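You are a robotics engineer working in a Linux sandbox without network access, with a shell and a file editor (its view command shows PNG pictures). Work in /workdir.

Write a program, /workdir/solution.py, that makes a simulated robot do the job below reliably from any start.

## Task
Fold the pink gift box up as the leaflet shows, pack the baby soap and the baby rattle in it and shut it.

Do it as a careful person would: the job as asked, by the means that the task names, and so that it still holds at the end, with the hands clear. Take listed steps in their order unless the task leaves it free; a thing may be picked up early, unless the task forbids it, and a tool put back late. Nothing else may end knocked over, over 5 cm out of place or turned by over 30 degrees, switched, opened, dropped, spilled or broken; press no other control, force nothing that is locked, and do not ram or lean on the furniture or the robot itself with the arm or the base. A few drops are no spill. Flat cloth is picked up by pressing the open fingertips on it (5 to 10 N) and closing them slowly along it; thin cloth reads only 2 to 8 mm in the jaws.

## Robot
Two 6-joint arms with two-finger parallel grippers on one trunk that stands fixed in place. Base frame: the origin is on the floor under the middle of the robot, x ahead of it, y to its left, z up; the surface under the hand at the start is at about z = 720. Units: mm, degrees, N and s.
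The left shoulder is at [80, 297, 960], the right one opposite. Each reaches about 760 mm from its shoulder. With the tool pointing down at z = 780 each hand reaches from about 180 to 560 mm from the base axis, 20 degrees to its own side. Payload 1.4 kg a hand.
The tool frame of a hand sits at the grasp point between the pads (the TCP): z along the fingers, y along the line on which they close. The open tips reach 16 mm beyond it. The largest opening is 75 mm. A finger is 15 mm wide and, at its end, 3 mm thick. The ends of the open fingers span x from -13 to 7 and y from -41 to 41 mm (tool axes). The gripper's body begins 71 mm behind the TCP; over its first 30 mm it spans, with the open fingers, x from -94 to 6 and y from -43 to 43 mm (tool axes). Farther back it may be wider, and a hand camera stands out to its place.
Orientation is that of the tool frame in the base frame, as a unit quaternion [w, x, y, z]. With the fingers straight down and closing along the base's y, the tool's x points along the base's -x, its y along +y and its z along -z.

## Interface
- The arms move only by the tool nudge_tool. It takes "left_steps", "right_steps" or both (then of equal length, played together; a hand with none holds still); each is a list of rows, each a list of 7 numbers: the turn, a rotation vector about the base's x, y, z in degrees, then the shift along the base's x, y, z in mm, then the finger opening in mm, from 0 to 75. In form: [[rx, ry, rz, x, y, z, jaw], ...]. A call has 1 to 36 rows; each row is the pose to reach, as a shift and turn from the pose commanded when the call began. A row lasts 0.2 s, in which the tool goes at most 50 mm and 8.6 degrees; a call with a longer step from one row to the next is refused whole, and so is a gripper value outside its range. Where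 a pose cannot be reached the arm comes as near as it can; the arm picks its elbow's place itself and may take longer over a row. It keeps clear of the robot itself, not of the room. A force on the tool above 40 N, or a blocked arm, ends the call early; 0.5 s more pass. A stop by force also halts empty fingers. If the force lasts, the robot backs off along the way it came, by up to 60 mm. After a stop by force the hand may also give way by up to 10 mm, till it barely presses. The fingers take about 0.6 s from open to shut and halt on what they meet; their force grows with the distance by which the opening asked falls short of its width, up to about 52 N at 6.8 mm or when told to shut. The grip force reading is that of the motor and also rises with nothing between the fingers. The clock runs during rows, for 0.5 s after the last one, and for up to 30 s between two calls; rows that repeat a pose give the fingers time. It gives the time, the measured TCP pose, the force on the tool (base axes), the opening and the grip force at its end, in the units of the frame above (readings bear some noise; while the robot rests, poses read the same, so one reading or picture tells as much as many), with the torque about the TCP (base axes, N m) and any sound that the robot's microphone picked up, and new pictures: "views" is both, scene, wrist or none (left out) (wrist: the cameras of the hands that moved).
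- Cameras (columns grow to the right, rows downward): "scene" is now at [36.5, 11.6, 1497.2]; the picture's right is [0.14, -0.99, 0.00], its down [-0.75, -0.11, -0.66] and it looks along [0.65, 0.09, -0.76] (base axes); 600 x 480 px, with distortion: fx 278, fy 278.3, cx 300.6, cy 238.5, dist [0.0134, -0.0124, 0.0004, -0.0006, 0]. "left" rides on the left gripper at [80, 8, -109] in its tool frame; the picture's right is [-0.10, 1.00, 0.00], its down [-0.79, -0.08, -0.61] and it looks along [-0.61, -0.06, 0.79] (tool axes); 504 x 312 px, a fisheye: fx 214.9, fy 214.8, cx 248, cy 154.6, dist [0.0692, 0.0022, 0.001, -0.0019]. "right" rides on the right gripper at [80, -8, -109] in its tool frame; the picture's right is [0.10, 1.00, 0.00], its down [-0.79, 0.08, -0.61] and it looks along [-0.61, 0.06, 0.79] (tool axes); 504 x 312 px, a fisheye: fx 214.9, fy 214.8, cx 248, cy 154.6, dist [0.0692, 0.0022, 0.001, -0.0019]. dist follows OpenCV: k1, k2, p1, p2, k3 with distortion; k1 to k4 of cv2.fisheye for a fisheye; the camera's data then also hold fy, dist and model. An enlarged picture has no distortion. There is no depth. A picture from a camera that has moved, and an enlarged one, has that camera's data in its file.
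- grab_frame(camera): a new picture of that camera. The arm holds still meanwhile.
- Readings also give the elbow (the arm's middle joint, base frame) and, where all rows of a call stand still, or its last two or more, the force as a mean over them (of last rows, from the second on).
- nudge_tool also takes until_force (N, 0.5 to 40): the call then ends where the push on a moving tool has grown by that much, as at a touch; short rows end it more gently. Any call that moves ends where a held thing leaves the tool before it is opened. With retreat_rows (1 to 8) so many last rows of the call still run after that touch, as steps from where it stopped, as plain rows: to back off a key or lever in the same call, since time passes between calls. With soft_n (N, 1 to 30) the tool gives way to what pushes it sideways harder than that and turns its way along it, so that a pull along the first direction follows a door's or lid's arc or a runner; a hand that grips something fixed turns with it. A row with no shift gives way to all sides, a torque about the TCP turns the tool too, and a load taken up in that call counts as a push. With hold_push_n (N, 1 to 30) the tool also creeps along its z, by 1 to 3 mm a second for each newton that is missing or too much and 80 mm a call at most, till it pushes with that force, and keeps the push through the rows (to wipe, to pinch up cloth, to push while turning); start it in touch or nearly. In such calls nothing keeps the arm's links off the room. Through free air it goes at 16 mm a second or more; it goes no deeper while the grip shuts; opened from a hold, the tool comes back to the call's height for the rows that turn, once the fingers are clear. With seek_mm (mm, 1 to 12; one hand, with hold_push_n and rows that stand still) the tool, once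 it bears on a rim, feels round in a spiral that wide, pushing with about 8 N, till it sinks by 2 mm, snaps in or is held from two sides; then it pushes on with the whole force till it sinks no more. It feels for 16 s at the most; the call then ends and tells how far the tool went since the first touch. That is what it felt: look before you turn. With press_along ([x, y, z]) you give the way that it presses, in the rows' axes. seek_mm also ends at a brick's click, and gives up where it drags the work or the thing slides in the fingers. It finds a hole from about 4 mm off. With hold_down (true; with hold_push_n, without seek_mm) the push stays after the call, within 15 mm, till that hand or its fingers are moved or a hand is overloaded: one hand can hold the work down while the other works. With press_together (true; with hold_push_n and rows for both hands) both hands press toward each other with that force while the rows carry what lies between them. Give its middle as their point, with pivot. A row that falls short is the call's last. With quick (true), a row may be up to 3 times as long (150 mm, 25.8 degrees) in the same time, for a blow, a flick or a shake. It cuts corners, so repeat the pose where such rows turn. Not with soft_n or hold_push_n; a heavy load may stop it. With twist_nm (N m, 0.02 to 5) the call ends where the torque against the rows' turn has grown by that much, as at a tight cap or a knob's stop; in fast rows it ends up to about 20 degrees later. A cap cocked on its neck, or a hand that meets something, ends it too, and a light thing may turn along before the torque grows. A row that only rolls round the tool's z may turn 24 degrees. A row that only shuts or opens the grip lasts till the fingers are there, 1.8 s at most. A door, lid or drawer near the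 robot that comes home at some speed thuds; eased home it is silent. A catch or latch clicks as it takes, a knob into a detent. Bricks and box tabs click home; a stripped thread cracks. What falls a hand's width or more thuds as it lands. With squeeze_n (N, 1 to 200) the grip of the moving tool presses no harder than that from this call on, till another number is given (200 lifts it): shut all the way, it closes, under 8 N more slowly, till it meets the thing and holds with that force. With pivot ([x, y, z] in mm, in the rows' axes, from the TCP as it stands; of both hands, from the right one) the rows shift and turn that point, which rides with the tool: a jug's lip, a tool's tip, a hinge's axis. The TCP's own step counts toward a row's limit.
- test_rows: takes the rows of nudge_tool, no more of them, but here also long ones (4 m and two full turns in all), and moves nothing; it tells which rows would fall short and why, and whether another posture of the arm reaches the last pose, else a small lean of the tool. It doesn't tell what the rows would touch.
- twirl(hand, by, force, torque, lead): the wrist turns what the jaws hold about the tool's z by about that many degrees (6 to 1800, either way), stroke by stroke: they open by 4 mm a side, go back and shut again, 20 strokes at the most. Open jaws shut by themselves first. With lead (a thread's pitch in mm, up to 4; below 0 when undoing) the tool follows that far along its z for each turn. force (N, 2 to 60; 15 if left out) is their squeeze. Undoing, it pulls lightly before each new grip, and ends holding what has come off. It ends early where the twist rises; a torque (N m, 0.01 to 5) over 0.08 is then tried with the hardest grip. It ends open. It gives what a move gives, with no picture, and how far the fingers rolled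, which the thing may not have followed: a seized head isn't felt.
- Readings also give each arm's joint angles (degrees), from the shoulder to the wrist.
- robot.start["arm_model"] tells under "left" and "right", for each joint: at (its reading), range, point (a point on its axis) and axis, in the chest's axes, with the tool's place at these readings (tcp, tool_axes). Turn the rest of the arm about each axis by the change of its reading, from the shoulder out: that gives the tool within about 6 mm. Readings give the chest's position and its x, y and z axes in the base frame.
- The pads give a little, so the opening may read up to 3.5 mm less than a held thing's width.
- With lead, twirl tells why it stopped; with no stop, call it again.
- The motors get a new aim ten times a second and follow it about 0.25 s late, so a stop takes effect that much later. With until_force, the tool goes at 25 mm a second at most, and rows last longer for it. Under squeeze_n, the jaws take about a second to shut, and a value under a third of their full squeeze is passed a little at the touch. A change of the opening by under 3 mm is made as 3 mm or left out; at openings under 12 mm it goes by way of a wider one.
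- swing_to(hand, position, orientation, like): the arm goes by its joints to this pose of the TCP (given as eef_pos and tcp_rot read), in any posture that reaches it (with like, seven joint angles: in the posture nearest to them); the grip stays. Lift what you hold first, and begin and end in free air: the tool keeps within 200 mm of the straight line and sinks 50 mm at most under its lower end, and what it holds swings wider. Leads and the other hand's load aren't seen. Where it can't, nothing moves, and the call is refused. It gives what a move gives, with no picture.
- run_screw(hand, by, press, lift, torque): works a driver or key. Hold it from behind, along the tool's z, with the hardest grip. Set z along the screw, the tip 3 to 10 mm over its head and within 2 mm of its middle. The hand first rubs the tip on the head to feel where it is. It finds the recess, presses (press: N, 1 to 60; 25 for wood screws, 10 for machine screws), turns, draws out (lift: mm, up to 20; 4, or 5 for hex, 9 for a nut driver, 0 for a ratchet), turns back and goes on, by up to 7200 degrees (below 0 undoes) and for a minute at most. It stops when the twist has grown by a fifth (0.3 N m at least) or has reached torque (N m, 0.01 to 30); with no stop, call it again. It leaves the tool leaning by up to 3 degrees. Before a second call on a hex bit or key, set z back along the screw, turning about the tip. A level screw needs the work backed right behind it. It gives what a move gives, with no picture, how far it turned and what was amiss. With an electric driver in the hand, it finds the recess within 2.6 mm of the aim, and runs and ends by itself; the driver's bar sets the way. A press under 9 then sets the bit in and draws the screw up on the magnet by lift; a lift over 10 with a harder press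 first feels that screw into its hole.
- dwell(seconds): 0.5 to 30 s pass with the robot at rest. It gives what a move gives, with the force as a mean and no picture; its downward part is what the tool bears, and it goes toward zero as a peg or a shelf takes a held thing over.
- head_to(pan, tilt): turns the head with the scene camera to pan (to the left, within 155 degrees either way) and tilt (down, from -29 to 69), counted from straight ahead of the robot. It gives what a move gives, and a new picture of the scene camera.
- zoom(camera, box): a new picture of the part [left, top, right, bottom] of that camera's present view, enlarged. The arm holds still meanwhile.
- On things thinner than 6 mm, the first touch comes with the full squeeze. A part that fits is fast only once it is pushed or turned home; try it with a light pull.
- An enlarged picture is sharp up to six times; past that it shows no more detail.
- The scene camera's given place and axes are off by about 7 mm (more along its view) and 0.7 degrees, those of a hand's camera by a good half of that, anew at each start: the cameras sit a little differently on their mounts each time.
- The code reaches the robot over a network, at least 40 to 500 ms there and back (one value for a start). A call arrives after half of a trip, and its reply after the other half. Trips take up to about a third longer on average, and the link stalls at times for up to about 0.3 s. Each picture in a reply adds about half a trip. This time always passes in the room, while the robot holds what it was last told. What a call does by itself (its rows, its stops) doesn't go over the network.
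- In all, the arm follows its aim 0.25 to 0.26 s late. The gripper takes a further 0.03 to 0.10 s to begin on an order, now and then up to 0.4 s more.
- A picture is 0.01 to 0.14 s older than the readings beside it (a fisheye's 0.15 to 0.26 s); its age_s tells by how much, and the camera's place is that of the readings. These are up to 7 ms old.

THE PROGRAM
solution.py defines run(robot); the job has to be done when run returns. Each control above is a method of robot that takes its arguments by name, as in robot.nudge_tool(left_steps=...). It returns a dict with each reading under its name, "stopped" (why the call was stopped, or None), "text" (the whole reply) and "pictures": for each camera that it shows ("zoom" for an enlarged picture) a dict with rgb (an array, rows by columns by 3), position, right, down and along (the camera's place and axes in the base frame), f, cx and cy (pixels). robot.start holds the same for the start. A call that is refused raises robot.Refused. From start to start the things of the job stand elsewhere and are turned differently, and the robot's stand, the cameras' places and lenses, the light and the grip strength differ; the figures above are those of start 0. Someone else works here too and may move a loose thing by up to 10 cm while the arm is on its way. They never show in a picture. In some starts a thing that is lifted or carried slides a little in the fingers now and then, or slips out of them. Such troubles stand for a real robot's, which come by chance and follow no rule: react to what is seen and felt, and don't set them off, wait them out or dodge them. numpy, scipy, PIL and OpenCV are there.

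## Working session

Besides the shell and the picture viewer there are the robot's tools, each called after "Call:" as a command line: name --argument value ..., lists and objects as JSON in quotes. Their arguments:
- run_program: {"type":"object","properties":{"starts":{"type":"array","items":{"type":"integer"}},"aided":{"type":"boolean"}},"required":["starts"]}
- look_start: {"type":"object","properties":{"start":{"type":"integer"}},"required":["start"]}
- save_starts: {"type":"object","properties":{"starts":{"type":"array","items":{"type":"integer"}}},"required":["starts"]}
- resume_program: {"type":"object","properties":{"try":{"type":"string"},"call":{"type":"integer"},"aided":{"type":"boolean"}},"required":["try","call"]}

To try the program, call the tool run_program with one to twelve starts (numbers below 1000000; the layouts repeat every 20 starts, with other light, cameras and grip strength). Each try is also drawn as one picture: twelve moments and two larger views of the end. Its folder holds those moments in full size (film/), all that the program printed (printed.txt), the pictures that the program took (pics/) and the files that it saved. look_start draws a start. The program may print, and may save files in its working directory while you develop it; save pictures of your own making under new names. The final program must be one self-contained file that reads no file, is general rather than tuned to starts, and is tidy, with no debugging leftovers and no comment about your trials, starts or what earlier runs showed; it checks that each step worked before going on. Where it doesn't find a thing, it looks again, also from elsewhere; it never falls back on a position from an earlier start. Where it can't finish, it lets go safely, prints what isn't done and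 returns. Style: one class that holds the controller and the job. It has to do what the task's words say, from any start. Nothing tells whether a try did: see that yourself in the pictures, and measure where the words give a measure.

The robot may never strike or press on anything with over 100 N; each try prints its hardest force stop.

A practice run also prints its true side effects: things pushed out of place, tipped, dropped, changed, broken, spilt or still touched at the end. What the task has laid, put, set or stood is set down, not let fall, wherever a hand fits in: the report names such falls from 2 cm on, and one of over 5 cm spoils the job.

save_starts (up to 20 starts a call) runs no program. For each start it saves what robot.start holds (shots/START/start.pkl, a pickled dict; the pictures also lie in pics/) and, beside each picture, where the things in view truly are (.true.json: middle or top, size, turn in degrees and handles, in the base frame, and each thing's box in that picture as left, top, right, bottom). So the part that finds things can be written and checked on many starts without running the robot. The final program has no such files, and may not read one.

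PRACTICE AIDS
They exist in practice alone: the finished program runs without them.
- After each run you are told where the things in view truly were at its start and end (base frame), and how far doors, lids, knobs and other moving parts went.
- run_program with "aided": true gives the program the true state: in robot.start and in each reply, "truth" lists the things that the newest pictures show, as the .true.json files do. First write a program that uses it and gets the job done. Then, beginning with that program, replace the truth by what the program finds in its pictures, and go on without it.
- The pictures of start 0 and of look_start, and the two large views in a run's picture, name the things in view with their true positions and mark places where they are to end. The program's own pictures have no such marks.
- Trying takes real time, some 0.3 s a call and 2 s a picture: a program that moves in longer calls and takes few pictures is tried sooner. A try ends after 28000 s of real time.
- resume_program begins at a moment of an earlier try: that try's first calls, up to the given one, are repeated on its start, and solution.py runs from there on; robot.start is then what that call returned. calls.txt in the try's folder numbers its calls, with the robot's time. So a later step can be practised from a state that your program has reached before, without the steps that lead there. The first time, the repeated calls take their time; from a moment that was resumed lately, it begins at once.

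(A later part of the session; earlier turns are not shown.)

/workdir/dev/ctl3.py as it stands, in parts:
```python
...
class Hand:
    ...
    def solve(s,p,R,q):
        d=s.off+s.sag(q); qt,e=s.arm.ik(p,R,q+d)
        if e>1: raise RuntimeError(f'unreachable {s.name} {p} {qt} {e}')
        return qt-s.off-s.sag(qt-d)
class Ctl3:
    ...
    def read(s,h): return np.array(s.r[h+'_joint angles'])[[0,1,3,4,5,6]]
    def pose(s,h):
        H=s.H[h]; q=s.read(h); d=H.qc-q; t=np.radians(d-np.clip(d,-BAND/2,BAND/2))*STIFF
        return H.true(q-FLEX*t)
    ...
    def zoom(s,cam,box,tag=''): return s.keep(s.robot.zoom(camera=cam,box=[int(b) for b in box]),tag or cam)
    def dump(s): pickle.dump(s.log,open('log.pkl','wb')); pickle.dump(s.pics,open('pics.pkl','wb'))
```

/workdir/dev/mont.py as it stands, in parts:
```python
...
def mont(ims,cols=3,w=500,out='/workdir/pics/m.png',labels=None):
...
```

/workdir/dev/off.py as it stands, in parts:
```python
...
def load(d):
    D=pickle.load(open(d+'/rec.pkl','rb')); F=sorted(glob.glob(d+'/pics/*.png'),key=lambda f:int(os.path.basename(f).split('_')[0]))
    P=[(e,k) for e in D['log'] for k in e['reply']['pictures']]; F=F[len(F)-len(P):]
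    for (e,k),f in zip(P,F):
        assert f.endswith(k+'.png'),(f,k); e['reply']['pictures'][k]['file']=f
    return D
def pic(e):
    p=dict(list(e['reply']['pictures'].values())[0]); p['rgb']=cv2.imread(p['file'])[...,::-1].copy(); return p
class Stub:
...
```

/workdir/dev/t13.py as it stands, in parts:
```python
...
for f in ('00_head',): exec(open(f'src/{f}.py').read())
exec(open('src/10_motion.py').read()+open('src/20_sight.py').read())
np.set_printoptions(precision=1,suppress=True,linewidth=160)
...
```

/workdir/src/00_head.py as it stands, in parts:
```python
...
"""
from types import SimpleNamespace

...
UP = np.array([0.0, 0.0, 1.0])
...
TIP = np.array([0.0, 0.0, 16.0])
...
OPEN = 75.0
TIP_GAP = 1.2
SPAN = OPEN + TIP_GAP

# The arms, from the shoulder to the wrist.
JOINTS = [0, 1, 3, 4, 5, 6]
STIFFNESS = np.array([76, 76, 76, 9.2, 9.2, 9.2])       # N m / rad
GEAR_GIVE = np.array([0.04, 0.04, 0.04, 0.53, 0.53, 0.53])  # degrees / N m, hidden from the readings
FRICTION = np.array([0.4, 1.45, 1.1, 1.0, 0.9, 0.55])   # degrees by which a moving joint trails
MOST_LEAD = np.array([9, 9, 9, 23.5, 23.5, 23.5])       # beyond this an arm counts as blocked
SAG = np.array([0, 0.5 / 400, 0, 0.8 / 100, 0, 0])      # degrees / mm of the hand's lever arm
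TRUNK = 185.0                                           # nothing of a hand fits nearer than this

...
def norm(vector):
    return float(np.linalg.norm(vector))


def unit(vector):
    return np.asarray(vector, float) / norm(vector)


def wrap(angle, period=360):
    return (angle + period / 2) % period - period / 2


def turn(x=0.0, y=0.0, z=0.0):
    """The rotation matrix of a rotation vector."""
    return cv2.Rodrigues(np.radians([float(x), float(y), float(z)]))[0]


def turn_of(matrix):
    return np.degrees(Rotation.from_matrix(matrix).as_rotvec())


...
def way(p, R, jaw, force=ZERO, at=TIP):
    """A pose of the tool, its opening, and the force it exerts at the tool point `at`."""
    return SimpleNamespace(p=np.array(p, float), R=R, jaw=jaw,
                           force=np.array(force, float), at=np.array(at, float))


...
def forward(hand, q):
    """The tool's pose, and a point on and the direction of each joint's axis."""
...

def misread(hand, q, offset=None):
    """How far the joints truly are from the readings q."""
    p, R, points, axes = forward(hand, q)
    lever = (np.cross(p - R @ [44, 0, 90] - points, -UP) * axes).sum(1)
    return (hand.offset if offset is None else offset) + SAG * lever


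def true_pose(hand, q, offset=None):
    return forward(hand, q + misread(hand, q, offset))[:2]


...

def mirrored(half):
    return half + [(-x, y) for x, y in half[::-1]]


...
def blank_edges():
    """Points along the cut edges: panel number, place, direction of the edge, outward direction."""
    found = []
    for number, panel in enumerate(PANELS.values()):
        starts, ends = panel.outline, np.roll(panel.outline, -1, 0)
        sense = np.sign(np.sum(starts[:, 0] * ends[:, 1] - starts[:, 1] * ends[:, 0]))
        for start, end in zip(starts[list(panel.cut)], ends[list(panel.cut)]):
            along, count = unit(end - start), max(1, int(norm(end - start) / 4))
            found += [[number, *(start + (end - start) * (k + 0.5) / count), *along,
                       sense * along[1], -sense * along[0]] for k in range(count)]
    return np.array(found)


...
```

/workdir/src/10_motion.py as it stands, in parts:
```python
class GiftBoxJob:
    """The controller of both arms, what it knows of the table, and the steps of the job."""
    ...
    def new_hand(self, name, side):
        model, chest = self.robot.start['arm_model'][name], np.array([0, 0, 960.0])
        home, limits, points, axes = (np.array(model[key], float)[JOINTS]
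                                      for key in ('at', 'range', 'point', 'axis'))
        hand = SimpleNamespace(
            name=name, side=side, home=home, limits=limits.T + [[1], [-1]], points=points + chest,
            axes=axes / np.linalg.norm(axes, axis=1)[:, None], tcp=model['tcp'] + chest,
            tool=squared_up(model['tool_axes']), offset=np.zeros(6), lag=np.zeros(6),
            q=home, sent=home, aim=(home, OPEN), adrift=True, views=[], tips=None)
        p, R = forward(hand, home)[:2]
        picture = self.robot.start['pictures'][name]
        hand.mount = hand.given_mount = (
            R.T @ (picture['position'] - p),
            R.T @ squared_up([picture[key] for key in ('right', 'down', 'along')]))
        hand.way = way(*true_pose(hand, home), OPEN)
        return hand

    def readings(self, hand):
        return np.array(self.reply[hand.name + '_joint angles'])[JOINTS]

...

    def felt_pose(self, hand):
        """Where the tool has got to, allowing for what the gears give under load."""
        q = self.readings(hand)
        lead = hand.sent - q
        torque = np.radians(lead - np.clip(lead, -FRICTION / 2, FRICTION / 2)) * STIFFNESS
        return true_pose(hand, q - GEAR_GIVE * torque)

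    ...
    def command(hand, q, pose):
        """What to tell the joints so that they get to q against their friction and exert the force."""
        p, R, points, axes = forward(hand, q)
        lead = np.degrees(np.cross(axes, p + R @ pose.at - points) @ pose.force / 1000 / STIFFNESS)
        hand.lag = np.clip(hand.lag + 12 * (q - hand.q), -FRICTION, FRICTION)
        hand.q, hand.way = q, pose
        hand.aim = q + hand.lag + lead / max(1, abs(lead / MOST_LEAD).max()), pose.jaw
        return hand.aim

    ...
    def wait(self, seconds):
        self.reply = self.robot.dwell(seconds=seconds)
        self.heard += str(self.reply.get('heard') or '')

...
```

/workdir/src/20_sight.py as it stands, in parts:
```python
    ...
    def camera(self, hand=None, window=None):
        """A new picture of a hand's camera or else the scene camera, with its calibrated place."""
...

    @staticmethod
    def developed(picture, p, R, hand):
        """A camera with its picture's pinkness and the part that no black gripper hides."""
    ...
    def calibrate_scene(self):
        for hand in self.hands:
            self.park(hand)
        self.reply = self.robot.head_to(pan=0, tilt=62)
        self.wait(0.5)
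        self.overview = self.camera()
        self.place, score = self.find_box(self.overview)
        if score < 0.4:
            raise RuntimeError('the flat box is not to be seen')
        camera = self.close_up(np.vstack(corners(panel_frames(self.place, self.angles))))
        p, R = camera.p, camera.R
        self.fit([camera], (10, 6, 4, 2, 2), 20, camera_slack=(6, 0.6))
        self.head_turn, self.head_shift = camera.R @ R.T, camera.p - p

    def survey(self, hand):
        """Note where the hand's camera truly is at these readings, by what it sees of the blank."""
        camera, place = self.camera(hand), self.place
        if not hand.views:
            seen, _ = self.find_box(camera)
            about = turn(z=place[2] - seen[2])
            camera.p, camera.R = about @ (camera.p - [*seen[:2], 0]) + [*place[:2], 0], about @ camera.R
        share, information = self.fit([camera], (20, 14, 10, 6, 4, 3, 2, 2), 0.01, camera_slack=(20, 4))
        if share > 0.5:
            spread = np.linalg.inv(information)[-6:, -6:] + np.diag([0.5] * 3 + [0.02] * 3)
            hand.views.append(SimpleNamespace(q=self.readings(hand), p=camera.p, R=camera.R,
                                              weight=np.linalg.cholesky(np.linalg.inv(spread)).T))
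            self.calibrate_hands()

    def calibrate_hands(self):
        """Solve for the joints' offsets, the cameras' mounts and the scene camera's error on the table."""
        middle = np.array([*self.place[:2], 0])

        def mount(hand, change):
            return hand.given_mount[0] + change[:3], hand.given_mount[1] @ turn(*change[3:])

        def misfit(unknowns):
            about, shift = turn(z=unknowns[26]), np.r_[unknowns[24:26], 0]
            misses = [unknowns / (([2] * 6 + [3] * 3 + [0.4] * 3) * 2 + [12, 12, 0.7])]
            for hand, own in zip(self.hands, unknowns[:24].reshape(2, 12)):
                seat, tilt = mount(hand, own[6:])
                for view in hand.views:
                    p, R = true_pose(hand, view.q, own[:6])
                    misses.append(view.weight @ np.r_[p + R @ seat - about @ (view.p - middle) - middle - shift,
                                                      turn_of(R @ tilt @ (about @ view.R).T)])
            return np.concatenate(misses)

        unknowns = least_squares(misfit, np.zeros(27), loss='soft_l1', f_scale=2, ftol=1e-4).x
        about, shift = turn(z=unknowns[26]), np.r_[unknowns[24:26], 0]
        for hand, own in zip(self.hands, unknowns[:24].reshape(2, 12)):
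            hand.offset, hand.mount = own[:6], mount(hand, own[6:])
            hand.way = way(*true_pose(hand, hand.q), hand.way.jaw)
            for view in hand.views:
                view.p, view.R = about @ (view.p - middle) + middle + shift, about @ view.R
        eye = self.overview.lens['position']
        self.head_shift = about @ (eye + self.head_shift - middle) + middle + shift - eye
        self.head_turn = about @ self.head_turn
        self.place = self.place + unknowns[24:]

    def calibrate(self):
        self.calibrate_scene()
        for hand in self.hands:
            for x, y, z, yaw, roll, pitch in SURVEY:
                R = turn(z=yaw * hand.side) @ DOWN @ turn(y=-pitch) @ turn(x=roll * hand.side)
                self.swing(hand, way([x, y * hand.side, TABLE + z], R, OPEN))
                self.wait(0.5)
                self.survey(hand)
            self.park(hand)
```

```bash
cd /workdir && cat > dev/t21.py <<'EOF'
exec(open('dev/off.py').read())
DATA=pickle.load(open('dev/cal2.pkl','rb'))
H=[]
for R in DATA:
    s=GiftBoxJob(Stub(R['start']))
    for h,d in zip(s.hands,R['hands']):
        t=d['tips'][0]; H.append((R['name'][9:],h,d['views'],t[:6].reshape(2,3),t[6]))
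def feats(h,q):
    p,R,P,A=forward(h,q)
    return (np.cross(p-R@[44,0,90]-P,-UP)*A).sum(1)
for _,h,V,_,_ in H:
    for v in V: v['f']=feats(h,v['q'])/[400,400,400,100,100,100]
import copy
def res(x,mode,show=False):
    G=x[:24]; out=[G[:6]/1,G[6:12]/.5,G[12:15]/1.5,G[15:21]/.3,G[21:24]/1]
    for (name,h,V,rays,o),own in zip(H,x[24:].reshape(-1,21)):
        seat,tilt=h.given_mount[0]+own[6:9],h.given_mount[1]@turn(*own[9:12])
        out.append(own/([2]*6+[4]*3+[.4]*3+[15]*3+[mode[0]]*3+[mode[1]]*3)); E=[];W=[]
        T=np.array([[6.3,-o/2-2.15-G[13],15.3],[6.3,o/2+2.15+G[13],15.3]])+[G[12],0,G[14]]
        d=(T-seat)@tilt; d/=np.linalg.norm(d,axis=1)[:,None]; out.append(((d-rays)[:,:2]/.002).ravel())
        for v in V:
            dq=own[:6]+G[:6]*v['f']+G[6:12]*v['lag']/FRICTION+G[15:21]*np.tanh(v['f']*10)*mode[2]
            p,R,P,A=forward(h,v['q']+dq); p=p+own[18]*unit(P[2]-P[1])+own[19]*unit(P[3]-P[2])+own[20]*R[:,2]
            Q=turn(*own[15:18]+G[21:24]*[h.side,1,h.side]*mode[3]); p=Q@(p-h.points[0])+h.points[0]+own[12:15]; R=Q@R
            e=np.r_[p+R@seat-v['p'],turn_of(R@tilt@v['R'].T)]; out.append(v['weight']@e)
            E.append(np.r_[(p+R@TIP)-(v['p']+v['R']@tilt.T@(TIP-seat)),e[3:]]); W.append(p-forward(h,v['q'])[0])
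        if show:
            q=h.home; p,R=forward(h,q+own[:6]+G[:6]*feats(h,q)/[400,400,400,100,100,100])[:2]; p=Q@(p-h.points[0])+h.points[0]+own[12:15]
            print(name,h.name[0],own[:6],own[12:],'rms',np.sqrt(np.mean(np.square(E),0))[:3],'err',np.mean(W,0),'home',p-forward(h,q)[0])
    return np.concatenate(out)
from scipy.sparse import lil_matrix
for mode in ((.01,.01,0,0),(.01,.01,1,1),(.7,.01,0,0),(.01,4,0,0)):
    x=np.zeros(24+21*len(H)); n=len(res(x,mode)); S=lil_matrix((n,len(x))); S[:,:24]=1; k=24
    for i,(_,h,V,_,_) in enumerate(H): m=25+6*len(V); S[k:k+m,24+21*i:45+21*i]=1; k+=m
    r=least_squares(res,x,args=(mode,),jac_sparsity=S,loss='soft_l1',f_scale=2,max_nfev=12,x_scale='jac',tr_options=dict(atol=1e-10,btol=1e-10))
    G=r.x[:24]; print(mode,r.cost,'sag',G[:6],'back',G[6:12],'tip',G[12:15],'sign',G[15:21],G[21:24]); res(r.x,mode,True)
EOF
time python3 dev/t21.py
```

```text
(0.01, 0.01, 0, 0) 369.4704830911718 sag [ 0.    0.08  0.21  0.46 -0.02  0.01] back [-0.16 -0.11 -0.05 -0.06  0.03 -0.11] tip [-0.38 -0.33 -0.25] sign [0. 0. 0. 0. 0. 0.] [0. 0. 0.]
start0 l [ 0.08 -0.25 -0.08 -0.42  0.16 -0.03] [-1.75  2.8  -0.66  0.   -0.   -0.   -0.   -0.    0.  ] rms [0.63 0.95 0.7 ] err [-0.56  1.7   0.06] home [-0.19  2.6  -0.16]
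start0 r [ 0.37 -0.22 -0.16 -1.37  2.24  0.1 ] [-7.23  4.19 -0.78 -0.   -0.    0.    0.   -0.   -0.  ] rms [0.97 0.79 1.42] err [-0.54  4.24 -0.61] home [-4.22 -2.67  0.13]
start13 l [ 0.14 -0.25 -0.14 -1.12 -0.05 -1.51] [-3.09  1.24 -1.33  0.   -0.    0.    0.   -0.   -0.  ] rms [1.05 0.82 1.2 ] err [ 0.64 -1.67 -0.7 ] home [ 1.62  3.93 -0.89]
start13 r [-0.35 -0.26 -0.22 -2.07 -2.18 -1.22] [-8.33 -3.08 -2.   -0.   -0.   -0.    0.   -0.   -0.  ] rms [0.81 1.59 1.5 ] err [-2.63  4.28 -1.  ] home [ 1.5  -6.   -2.77]
start15 l [ 0.21  0.65  0.64  2.4   0.48 -0.63] [14.37  0.28  3.97  0.   -0.   -0.   -0.   -0.    0.  ] rms [2.88 1.12 1.5 ] err [ 1.17  8.35 -3.35] home [ 3.01 -7.34 -0.86]
start15 r [-0.27  0.21  0.18  1.89 -0.05 -2.21] [ 8.43  2.2   0.67 -0.   -0.   -0.   -0.    0.    0.  ] rms [1.33 0.56 0.9 ] err [ 1.19 -4.84 -2.35] home [ 0.3   4.51 -0.24]
start4 l [-0.54  0.57  0.24  2.02 -0.29  0.96] [11.78 -0.6   3.86  0.    0.   -0.    0.    0.   -0.  ] rms [1.67 1.   2.26] err [ 3.01  7.26 -1.23] home [ 1.01 -3.46  0.35]
start4 r [-0.22  0.17  0.15  0.49 -0.64 -0.76] [ 4.45 -1.64  0.94 -0.   -0.   -0.   -0.   -0.    0.  ] rms [1.39 1.35 1.4 ] err [ 0.7  -3.61 -1.55] home [ 1.38 -1.65 -0.7 ]
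start8 l [-0.27 -0.23 -0.16 -0.62 -0.71  1.4 ] [-2.84  1.97 -1.63  0.   -0.    0.   -0.   -0.    0.  ] rms [1.17 0.89 0.91] err [-1.07 -0.39 -0.48] home [-0.16 -0.2  -0.93]
start8 r [-0.32 -0.11 -0.28 -0.84 -1.54  0.09] [-3.94 -2.77 -0.8  -0.   -0.   -0.    0.    0.   -0.  ] rms [1.07 0.78 1.09] err [-1.77  1.38 -0.04] home [ 1.13 -2.27 -1.08]
(0.01, 0.01, 1, 1) 179.2114796105518 sag [0.   0.78 0.51 0.2  0.27 0.01] back [-0.16 -0.09 -0.02 -0.09 -0.06 -0.05] tip [-0.88 -0.15  0.15] sign [ 0.   -0.06  0.    0.06  0.06  0.01] [ 0.04 -0.88  0.14]
start0 l [ 0.38 -0.6   0.11 -0.32 -0.2   0.11] [ 0.65  2.65 -2.9  -0.    0.   -0.    0.   -0.    0.  ] rms [0.51 0.74 0.59] err [-0.54  1.48 -0.43] home [-0.54  0.62 -0.16]
start0 r [ 0.32 -0.34  0.32 -1.85  1.97  0.28] [-6.39  6.2  -0.26 -0.   -0.    0.    0.    0.   -0.  ] rms [0.93 0.53 0.75] err [-0.74  4.34 -0.73] home [-4.96 -0.39 -0.32]
start13 l [ 0.15 -0.17 -0.03 -1.38 -0.45 -2.11] [-2.85  0.02 -0.68 -0.   -0.   -0.    0.   -0.    0.  ] rms [0.8  0.63 0.63] err [ 0.41 -1.7  -0.71] home [ 1.29  2.47 -1.2 ]
start13 r [-1.03  0.15 -0.09 -2.83 -2.54 -2.26] [-11.73   1.5    1.17  -0.    -0.    -0.     0.    -0.     0.  ] rms [0.7  1.05 0.74] err [-3.02  4.29 -0.59] home [-3.19 -5.45 -2.13]
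start15 l [ 0.6  -0.28  0.83  2.94  0.14 -0.63] [20.11  0.43 -1.36  0.   -0.    0.   -0.   -0.    0.  ] rms [0.61 0.84 0.95] err [ 3.92  8.44 -3.57] home [  6.91 -11.29  -1.61]
start15 r [-0.46 -0.49 -0.21  2.92 -0.43 -2.89] [ 8.36  5.   -5.7   0.    0.   -0.   -0.   -0.   -0.  ] rms [0.6  0.36 0.74] err [ 1.08 -4.61 -2.76] home [-4.51  8.64 -1.28]
start4 l [-0.14  0.22 -0.14  2.79 -0.6   1.5 ] [14.24 -0.26 -0.61 -0.    0.   -0.    0.    0.   -0.  ] rms [1.15 0.82 2.11] err [ 3.36  6.62 -1.92] home [ 2.15 -6.74  0.21]
start4 r [-0.13 -0.04  0.22  0.52 -1.01 -0.84] [ 5.04 -0.97  0.16  0.   -0.   -0.   -0.    0.    0.  ] rms [1.25 1.28 1.2 ] err [ 0.24 -3.72 -0.99] home [-0.16 -0.3   0.43]
start8 l [-0.13 -0.23 -0.13 -0.82 -1.11  1.65] [-2.63  2.34 -1.24 -0.    0.    0.   -0.   -0.    0.  ] rms [1.09 0.81 1.  ] err [-1.67 -0.03  0.07] home [-0.87 -1.04 -0.02]
start8 r [-0.47  0.15 -0.53 -0.96 -1.94 -0.19] [-5.   -1.13 -0.75 -0.    0.   -0.   -0.    0.   -0.  ] rms [0.78 0.52 0.79] err [-1.8   1.63 -0.38] home [-0.11 -1.37 -0.77]
(0.7, 0.01, 0, 0) 170.59979430251687 sag [0.   0.72 0.73 0.31 0.38 0.02] back [-0.15 -0.09 -0.01 -0.08 -0.05 -0.05] tip [-0.8  -0.13  0.33] sign [0. 0. 0. 0. 0. 0.] [0. 0. 0.]
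start0 l [ 0.17 -0.78  0.01 -0.35  0.03  0.06] [ 0.59  2.52 -2.34 -0.11 -0.54 -0.06  0.   -0.    0.  ] rms [0.55 0.73 0.5 ] err [-0.41  1.55 -0.31] home [-0.36  1.29 -0.43]
start0 r [ 0.17  0.03  0.   -1.79  1.75  0.32] [-6.62  5.66 -0.43 -0.16 -1.28  0.07  0.    0.   -0.  ] rms [0.89 0.51 0.48] err [-0.79  4.47 -0.65] home [-4.76 -0.24  0.54]
start13 l [-0.01 -0.05 -0.17 -1.37 -0.42 -2.2 ] [-2.98 -0.02 -1.19 -0.07 -0.95 -0.   -0.   -0.    0.  ] rms [0.87 0.6  0.68] err [ 0.31 -1.59 -1.2 ] home [ 0.97  2.61 -2.12]
start13 r [-0.83  0.26 -0.23 -2.92 -2.89 -2.2 ] [-11.6    0.98   1.45  -0.42  -1.17  -0.27   0.    -0.     0.  ] rms [0.57 1.07 0.37] err [-3.06  4.49 -0.59] home [-2.1  -4.76 -0.1 ]
start15 l [ 0.38 -0.2   0.58  3.03  0.08 -0.63] [19.94  0.67 -1.53  0.09 -0.97 -0.1  -0.   -0.    0.  ] rms [0.56 0.83 0.87] err [ 3.92  8.39 -3.44] home [  7.02 -11.26  -0.92]
start15 r [-0.49 -0.65 -0.36  2.9  -0.21 -2.97] [ 7.91  5.33 -5.12  0.1  -0.54 -0.17 -0.   -0.   -0.  ] rms [0.65 0.4  0.62] err [ 1.17 -4.66 -2.59] home [-4.98  7.98 -1.28]
start4 l [-0.23 -0.14 -0.15  2.65 -0.48  1.5 ] [14.3  -0.4   0.83  0.14 -0.38  0.07  0.    0.   -0.  ] rms [1.24 0.81 2.08] err [ 3.49  6.64 -1.77] home [ 2.32 -6.42  1.09]
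start4 r [-0.22  0.33 -0.16  0.6  -0.99 -0.86] [ 4.42 -1.2   0.19  0.08 -1.05 -0.06 -0.    0.   -0.  ] rms [1.22 1.27 1.21] err [ 0.28 -3.65 -0.98] home [-0.19 -0.69  0.79]
start8 l [-0.2  -0.48 -0.14 -0.99 -1.01  1.65] [-2.51  2.31  0.21  0.1  -0.48  0.07 -0.   -0.    0.  ] rms [1.13 0.8  0.97] err [-1.57 -0.    0.25] home [-0.36 -0.86  0.17]
start8 r [-0.49 -0.06 -0.58 -1.1  -1.91 -0.24] [-5.16 -1.04  0.43 -0.14 -0.59 -0.15 -0.    0.   -0.  ] rms [0.83 0.51 0.79] err [-1.79  1.6  -0.21] home [-0.02 -1.52  0.19]
(0.01, 4, 0, 0) 228.01500164821928 sag [ 0.    0.52  1.64  0.14 -0.06  0.01] back [-0.14 -0.16 -0.07 -0.12  0.   -0.09] tip [-0.73 -0.09  0.19] sign [0. 0. 0. 0. 0. 0.] [0. 0. 0.]
start0 l [ 0.29 -1.04 -0.32 -0.56  0.22  0.05] [ 1.49  1.97 -2.99 -0.    0.   -0.    0.42 -1.39 -0.44] rms [0.56 0.78 0.67] err [-0.29  1.41 -0.59] home [ 0.7   0.92 -2.82]
start0 r [ 0.21 -0.73 -0.04 -2.23  2.36  0.22] [-5.73  6.85  0.87 -0.   -0.    0.   -0.3  -0.66 -1.14] rms [0.93 0.69 1.04] err [-0.61  4.37 -0.63] home [-3.58 -0.67 -1.64]
start13 l [-0.01 -0.51 -0.46 -1.74 -0.07 -2.3 ] [-2.19 -0.9  -0.5   0.   -0.    0.   -0.14 -1.67 -0.02] rms [0.91 0.74 0.88] err [ 0.45 -1.63 -1.92] home [ 1.95  3.   -3.49]
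start13 r [-1.18 -0.28 -0.52 -3.1  -2.15 -2.35] [-11.19   2.33   1.54  -0.    -0.    -0.     0.19  -0.99  -0.63] rms [0.67 1.16 1.09] err [-2.78  4.39 -0.64] home [-2.8  -5.42 -3.31]
start15 l [ 0.46 -0.62  0.1   2.87  0.56 -0.7 ] [20.96 -0.54 -1.35  0.   -0.   -0.   -0.77 -1.74 -0.72] rms [0.65 0.78 1.24] err [ 4.17  8.42 -3.82] home [  7.79 -10.86  -2.37]
start15 r [-0.59 -0.67 -0.7   2.44 -0.04 -2.99] [ 9.46  6.09 -2.06  0.   -0.   -0.   -2.57 -0.81 -1.17] rms [0.7  0.39 0.62] err [ 1.23 -4.54 -2.8 ] home [-1.88  8.2  -0.25]
start4 l [-0.23  0.04 -0.53  2.31 -0.2   1.48] [14.1  -0.2   2.88  0.   -0.    0.   -0.57  0.71 -0.61] rms [1.29 0.82 2.11] err [ 3.6   6.53 -1.93] home [ 2.53 -5.58 -0.1 ]
start4 r [-0.27 -0.16 -0.32  0.01 -0.67 -0.92] [ 5.56 -0.5   5.01 -0.   -0.    0.   -2.71 -0.07 -0.29] rms [1.21 1.2  1.27] err [ 0.46 -3.72 -1.28] home [ 2.85 -0.79  1.39]
start8 l [-0.21 -0.45 -0.62 -1.22 -0.71  1.62] [-1.78  1.84  0.6   0.   -0.    0.   -0.67 -1.02 -0.68] rms [1.04 0.9  1.09] err [-1.38 -0.11 -0.18] home [ 1.2  -0.92 -1.82]
start8 r [-0.56 -0.03 -0.98 -1.43 -1.55 -0.23] [-3.86 -0.34  1.51 -0.   -0.   -0.   -1.51 -1.02 -1.8 ] rms [0.8  0.53 0.9 ] err [-1.78  1.57 -0.32] home [ 1.91 -1.81 -1.58]
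real	1m17.001s
user	1m17.069s
sys	0m0.044s
```

```bash
cd /workdir && ls runs | tr '\n' ' '; for r in runs/03[0-9]* runs/04[0-2]*; do echo $r $(ls $r/pics 2>/dev/null | wc -l) $(ls $r/*.pkl 2>/dev/null); done; cat dev/mont.py
```

```text
002_start0 003_start0 004_start0 004_start3 005_start0 006_start0 007_start9 008_start0 009_start0 010_start0 011_start0 012_start0 013_start0 014_start0 015_start0 016_start0 017_start0 018_start0 019_start0 020_start0 021_start0 022_start0 023_start0 024_start0 025_start0 026_start0 027_start0 028_start0 029_start0 030_start0 031_start0 032_start0 033_start0 034_start0 035_start0 036_start0 037_start0 038_start0 039_start0 040_start0 041_start0 043_start0 043_start13 043_start15 043_start4 043_start8 runs/030_start0 8 runs/030_start0/log.pkl runs/030_start0/pics.pkl
runs/031_start0 22 runs/031_start0/log.pkl runs/031_start0/pics.pkl
runs/032_start0 22 runs/032_start0/log.pkl runs/032_start0/pics.pkl
runs/033_start0 0 runs/033_start0/log.pkl runs/033_start0/pics.pkl
runs/034_start0 24 runs/034_start0/log.pkl runs/034_start0/pics.pkl
runs/035_start0 22 runs/035_start0/log.pkl runs/035_start0/pics.pkl
runs/036_start0 18 runs/036_start0/log.pkl runs/036_start0/pics.pkl
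runs/037_start0 14 runs/037_start0/log.pkl runs/037_start0/pics.pkl
runs/038_start0 2 runs/038_start0/log.pkl runs/038_start0/pics.pkl
runs/039_start0 18 runs/039_start0/log.pkl runs/039_start0/pics.pkl
runs/040_start0 20 runs/040_start0/log.pkl runs/040_start0/pics.pkl
runs/041_start0 16 runs/041_start0/log.pkl runs/041_start0/pics.pkl
import sys,glob,cv2,numpy as np
# usage: mont.py run idx... ; writes pics/m.png
def mont(ims,cols=3,w=500,out='/workdir/pics/m.png',labels=None):
    ims=[cv2.resize(i,(w,int(i.shape[0]*w/i.shape[1])),interpolation=cv2.INTER_AREA if i.shape[1]>w else cv2.INTER_CUBIC) for i in ims]
    rows=[]
    for k in range(0,len(ims),cols):
        h=max(i.shape[0] for i in ims[k:k+cols]); W=np.zeros((h,w*cols,3),np.uint8)
        for j,i in enumerate(ims[k:k+cols]):
            W[:i.shape[0],j*w:(j+1)*w]=i
            if labels: cv2.putText(W,str(labels[k+j]),(j*w+3,14),0,.5,(0,0,255),1)
        rows.append(W)
    cv2.imwrite(out,np.vstack(rows))
if __name__=='__main__':
    run=sorted(glob.glob('/workdir/runs/*'))[-1] if sys.argv[1]=='l' else glob.glob('/workdir/runs/%03d*'%int(sys.argv[1]))[0]
    cols,w=int(sys.argv[2]),int(sys.argv[3]); fs=sorted(glob.glob(run+'/pics/*.png')); fs=[f for f in fs if '/000_' not in f]
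    sel=[]
    for a in sys.argv[4:]:
        if ':' in a: sel+=fs[slice(*[int(x) if x else None for x in a.split(':')])]
        else: sel.append(fs[int(a)])
    sel=sel or fs
    mont([cv2.imread(f) for f in sel],cols,w,labels=[str(fs.index(f))+' '+f.split('/')[-1][:-4] for f in sel]); print(run,len(fs))
```

```bash
cd /workdir && python3 - <<'EOF'
import sys,glob,cv2
sys.path.insert(0,'dev'); from mont import mont
fs=[]
for r in ('031','032','034','035','041'):
    f=sorted(glob.glob(f'runs/{r}_start0/pics/*zoom.png')); print(r,len(f)); fs+= [f[0],f[-1]] if r in('031','034') else [f[-1]] 
f=sorted(glob.glob('runs/035_start0/pics/*zoom.png')); fs+=[f[3],f[1]]
mont([cv2.imread(f) for f in fs],3,560,labels=[f[5:8]+f[-13:-9] for f in fs])
EOF
```

```text
031 7
032 10
034 12
035 11
041 8
```

View /workdir/pics/m.png

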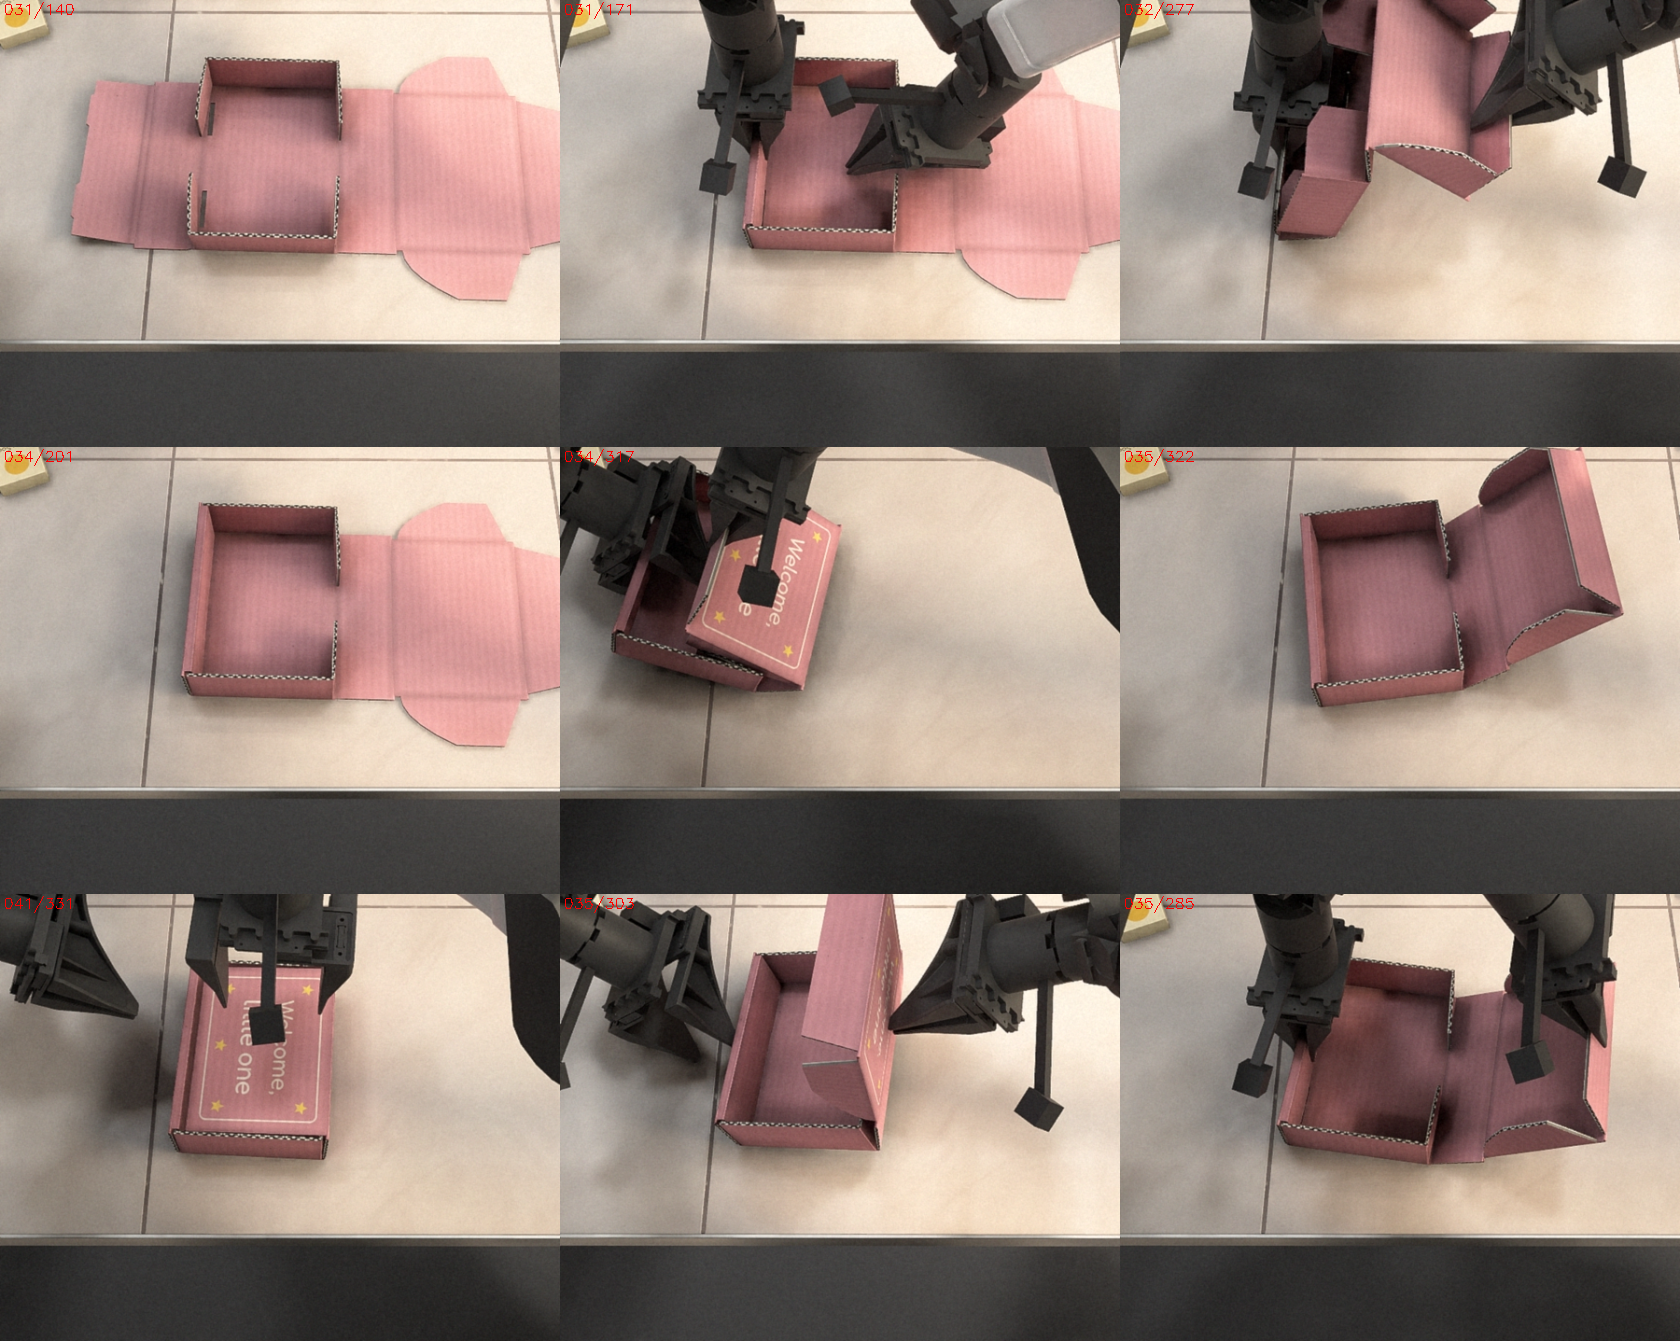

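```bash
cd /workdir
python3 - <<'EOF'
import re
p='src/00_head.py'; t=open(p).read()
t=t.replace('''FRICTION = np.array([0.4, 1.45, 1.1, 1.0, 0.9, 0.55])   # degrees by which a moving joint trails
''','''BACKLASH = np.array([0.15, 0.09, 0.01, 0.08, 0.05, 0.05])  # degrees, hidden likewise
FRICTION = np.array([0.35, 1.3, 0.9, 0.75, 0.75, 0.6])  # degrees by which a moving joint trails
''')
t=t.replace('''SAG = np.array([0, 0.5 / 400, 0, 0.8 / 100, 0, 0])      # degrees / mm of the hand's lever arm
''','''SAG = np.array([0, 1.8, 1.8, 3.1, 3.8, 0]) / 1000       # degrees / mm of the hand's lever arm
LEAN = np.array([0, -0.8, 0])                           # degrees by which a shoulder usually leans
''')
a=t.index('def misread('); b=t.index('def mirrored(')
t=t[:a]+'''def true_pose(hand, q, error=None):
    """Where the tool truly is at the readings q, by the joints' offsets and the shoulder's shift and lean."""
    offset, shift, lean = np.split(hand.error if error is None else error, [6, 9])
    p, R, points, axes = forward(hand, q)
    lever = (np.cross(p - R @ [44, 0, 90] - points, -UP) * axes).sum(1)
    p, R = forward(hand, q + offset + SAG * lever)[:2]
    lean = turn(*LEAN + lean)
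    return lean @ (p - points[0]) + points[0] + shift, lean @ R


def inverse(hand, pose, q):
    """The readings, near q, at which the tool truly is at the pose; None if out of reach."""
    for _ in range(40):
        p, R = true_pose(hand, q)
        error = np.r_[pose.p - p, 200 * np.radians(turn_of(pose.R @ R.T))]
        if norm(error) < 0.1:
            break
        p, R, points, axes = forward(hand, q)
        J = np.r_[np.cross(axes, p - points).T, 200 * axes.T]
        step = np.degrees(np.linalg.solve(J.T @ J + 50 * np.eye(6), J.T @ error))
        q = np.clip(q + step / max(1, abs(step).max() / 25), *hand.limits)
    return q if norm(error) < 1 else None


'''+t[b:]
t=t.replace('''            found += [[number, *(start + (end - start) * (k + 0.5) / count), *along,
                       sense * along[1], -sense * along[0]] for k in range(count)]''','''            out = sense * along[::-1] * [1, -1]
            found += [[number, *(start + (end - start) * (k + 0.5) / count - 0.4 * out), *along, *out]
                      for k in range(count)]''')
open(p,'w').write(t)
p='src/10_motion.py'; t=open(p).read()
t=t.replace("offset=np.zeros(6), lag","error=np.zeros(12), lag").replace("tips=None)","tips=[])")
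a=t.index('    def felt_pose('); b=t.index('    @staticmethod\n    def joints_for')
t=t[:a]+'''    def felt_joints(self, hand):
        """The readings, less what the gears give under load."""
        q = self.readings(hand)
        lead = hand.sent - q
        torque = np.radians(lead - np.clip(lead, -FRICTION, FRICTION)) * STIFFNESS
        return q - GEAR_GIVE * torque - BACKLASH * np.clip(lead / FRICTION, -1, 1)

    def felt_pose(self, hand):
        return true_pose(hand, self.felt_joints(hand))

'''+t[b:]
t=t.replace("hand.aim = q + hand.lag + lead","hand.aim = q + hand.lag * (1 + BACKLASH / FRICTION) + lead")
open(p,'w').write(t)
p='src/20_sight.py'; t=open(p).read()
t=t.replace("SimpleNamespace(q=self.readings(hand), p=camera.p","SimpleNamespace(q=self.felt_joints(hand), p=camera.p")
a=t.index('    def calibrate_hands('); b=t.index('    def calibrate(self)')
t=t[:a]+'''    def sight_fingertips(self, hand):
        """Note where the hand's camera sees the ends of its own open fingers."""
        picture = self.robot.zoom(camera=hand.name, box=[168, 100, 328, 200])['pictures']['zoom']
        bright = cv2.GaussianBlur(picture['rgb'].max(2).astype(np.float32), (0, 0), 0.8)
        dark = bright < (np.percentile(bright, 5) + np.median(bright[:len(bright) // 4])) / 2
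        dark = cv2.morphologyEx(dark.astype(np.uint8), cv2.MORPH_OPEN, np.ones((3, 3), np.uint8))
        _, labels, sizes, _ = cv2.connectedComponentsWithStats(dark)
        ends = []
        for label in np.argsort(-sizes[1:, cv2.CC_STAT_AREA])[:2] + 1:
            rows, columns = np.nonzero(labels == label)
            ends.append([columns[rows <= rows.min() + 4].mean(), rows.min()])
        if len(ends) == 2:
            hand.tips.append((np.array(sorted(ends)) - [picture['cx'], picture['cy']]) / picture['f'])

    def calibrate_hands(self):
        """Solve for the arms' errors, the cameras' mounts and the scene camera's error on the table."""
        middle = np.array([*self.place[:2], 0])
        spread = [0.6] * 3 + [2.5] * 3 + [15] * 3 + [0.3, 0.5, 0.3] + [4] * 3 + [0.4] * 3

        def mount(hand, change):
            return hand.given_mount[0] + change[:3], hand.given_mount[1] @ turn(*change[3:])

        @cache
        def hand_misfit(number, own, scene):
            hand, own = self.hands[number], np.array(own)
            about, shift = turn(z=scene[2]), np.r_[scene[:2], 0]
            seat, tilt = mount(hand, own[12:])
            q = np.mean([view.q for view in hand.views] or [hand.home], 0)
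            misses = [own / spread, (true_pose(hand, q, own[:12])[0] - forward(hand, q)[0]) / 5]
            if hand.tips:
                rays = (FINGERTIPS - seat) @ tilt
                misses.append((rays[:, :2] / rays[:, 2:] - np.median(hand.tips, 0)).ravel() / 0.002)
            for view in hand.views:
                p, R = true_pose(hand, view.q, own[:12])
                misses.append(view.weight @ np.r_[p + R @ seat - about @ (view.p - middle) - middle - shift,
                                                  turn_of(R @ tilt @ (about @ view.R).T)])
            return np.concatenate(misses)

        def misfit(unknowns):
            return np.concatenate([unknowns[36:] / [12, 12, 0.7]] + [
                hand_misfit(k, tuple(unknowns[18 * k:][:18]), tuple(unknowns[36:])) for k in (0, 1)])

        unknowns = least_squares(misfit, np.zeros(39), loss='soft_l1', f_scale=2, ftol=1e-3,
                                 x_scale=spread * 2 + [12, 12, 0.7]).x
        about, shift = turn(z=unknowns[38]), np.r_[unknowns[36:38], 0]
        for hand, own in zip(self.hands, unknowns[:36].reshape(2, 18)):
            hand.error, hand.mount = own[:12], mount(hand, own[12:])
            hand.way = way(*true_pose(hand, hand.q), hand.way.jaw)
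            for view in hand.views:
                view.p, view.R = about @ (view.p - middle) + middle + shift, about @ view.R
        eye = self.overview.lens['position']
        self.head_shift = about @ (eye + self.head_shift - middle) + middle + shift - eye
        self.head_turn = about @ self.head_turn
        self.place = self.place + unknowns[36:]

'''+t[b:]
t=t.replace('''                self.wait(0.5)
                self.survey(hand)
''','''                self.wait(0.5)
                if len(hand.tips) < 3:
                    self.sight_fingertips(hand)
                self.survey(hand)
''')
open(p,'w').write(t)
p='src/00_head.py'; t=open(p).read()
t=t.replace("from types import","from functools import cache\nfrom types import").replace("SPAN = OPEN + TIP_GAP\n","SPAN = OPEN + TIP_GAP\nFINGERTIPS = np.array([[5.5, -39.5, 15.6], [5.5, 39.5, 15.6]])\n")
open(p,'w').write(t)
EOF
python3 --version
cat > dev/t22.py <<'EOF'
exec(open('dev/off.py').read())
import time
# replay calibration from recorded data
for d in sorted(glob.glob('runs/043*')):
    D=load(d); s=GiftBoxJob(Stub(D['start'])); L=D['log']; t0=time.time()
    def feed(i):
        s.reply=[x for x in L[:i+1] if 'left_opening' in x['reply']][-1]['reply']
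        for h,st in zip(s.hands,L[i]['state']['hands']): h.sent=st['sent']; h.q=st['q']
    def P(i): k=list(L[i]['reply']['pictures'])[0]; return {'pictures':{k:pic(L[i])}}
    I=[i for i,e in enumerate(L) if e['call'] in('grab_frame','zoom')]
    s.robot.grab_frame=lambda camera:P(cur[0]); s.robot.zoom=lambda camera,box:P(cur[1]); s.robot.head_to=lambda **k:s.reply; s.wait=s.park=lambda x:0
    cur=I[:2]; s.calibrate_scene()
    for h in s.hands:
        for i in I:
            if L[i]['call']=='zoom' and L[i]['kw']['camera']==h.name: cur=[0,i]; s.sight_fingertips(h)
        for i in I:
            if L[i]['call']=='grab_frame' and L[i]['kw']['camera']==h.name and 'survey' in L[i]['where']: cur=[i,0]; feed(i); s.survey(h)
    print(d,'place err',wrap(s.place-L[-1]['true']['place']),round(time.time()-t0,1))
    for h in s.hands:
        E=[]
        for v in h.views:
            p,R=true_pose(h,v.q); E.append(p+R@TIP-(v.p+v.R@h.mount[1].T@(TIP-h.mount[0])))
        print('  ',h.name[0],len(E),h.error,h.mount[0]-h.given_mount[0],np.sqrt(np.mean(np.square(E),0)))
    pickle.dump(dict(head_turn=s.head_turn,head_shift=s.head_shift,place=s.place,hands=[dict(error=h.error,mount=h.mount) for h in s.hands],overview=D['end']['overview']),open('dev/cal_%s.pkl'%d[9:],'wb'))
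EOF
python3 dev/t22.py
```

```text
Python 3.13.15
runs/043_start0 place err [ 0.06 -2.96  0.04] 29.7
   l 11 [ 0.13 -0.63  0.12 -0.44  0.01 -0.04  0.98 -1.14 -2.29 -0.17  0.14 -0.03] [ 5.08 -0.05 -2.37] [0.51 0.73 0.38]
   r 11 [ 0.22  0.08 -0.   -1.75  1.74  0.28 -5.93  2.7  -0.85 -0.09 -0.52  0.05] [ 4.09 -2.27 -2.02] [0.37 0.58 0.39]
runs/043_start13 place err [ 0.86 -0.    0.58] 28.0
   l 11 [-0.43  0.   -0.04 -1.55 -0.42 -2.15 -4.68 -4.48  0.14 -0.04 -0.14  0.1 ] [-0.9  -2.92 -7.06] [0.88 0.78 0.61]
   r 11 [-0.42  0.09 -0.01 -2.93 -2.83 -2.3  -7.26 -2.74  0.76 -0.32 -0.35 -0.1 ] [-3.   -0.87 -0.8 ] [0.3  0.89 0.3 ]
runs/043_start15 place err [-3.26 -1.69  0.57] 24.8
   l 11 [-0.02  0.05  0.46  3.04  0.09 -0.63 14.12 -3.69 -1.84  0.   -0.28  0.  ] [2.77 1.75 4.6 ] [0.63 0.77 0.89]
   r 11 [-0.03 -0.53 -0.11  2.72 -0.27 -2.96  9.05  1.02 -4.68  0.13  0.14 -0.01] [ 2.79 -2.35  1.62] [0.61 0.54 0.48]
runs/043_start4 place err [-1.58 -1.17  0.1 ] 30.0
   l 11 [-0.18 -0.12 -0.04  2.69 -0.43  1.5  12.82 -1.76 -0.62  0.    0.25  0.04] [10.31  5.35 -6.61] [1.52 0.86 2.23]
   r 11 [-0.11  0.25 -0.03  0.57 -1.02 -0.75  3.61 -2.57 -0.3   0.06 -0.29 -0.03] [-3.06 -1.65  5.97] [1.19 1.43 1.09]
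runs/043_start8 place err [ 2.05 -0.77  0.18] 31.1
   l 11 [-0.34 -0.38  0.02 -1.1  -0.99  1.66 -1.12  0.63 -0.05 -0.01  0.18  0.08] [-2.9  -0.37  7.04] [0.95 1.23 0.83]
   r 11 [-0.36  0.01 -0.4  -1.3  -1.97 -0.32 -2.7  -2.48  1.49 -0.15  0.13 -0.09] [ 2.26  3.27 -6.59] [0.8  0.62 0.74]
```

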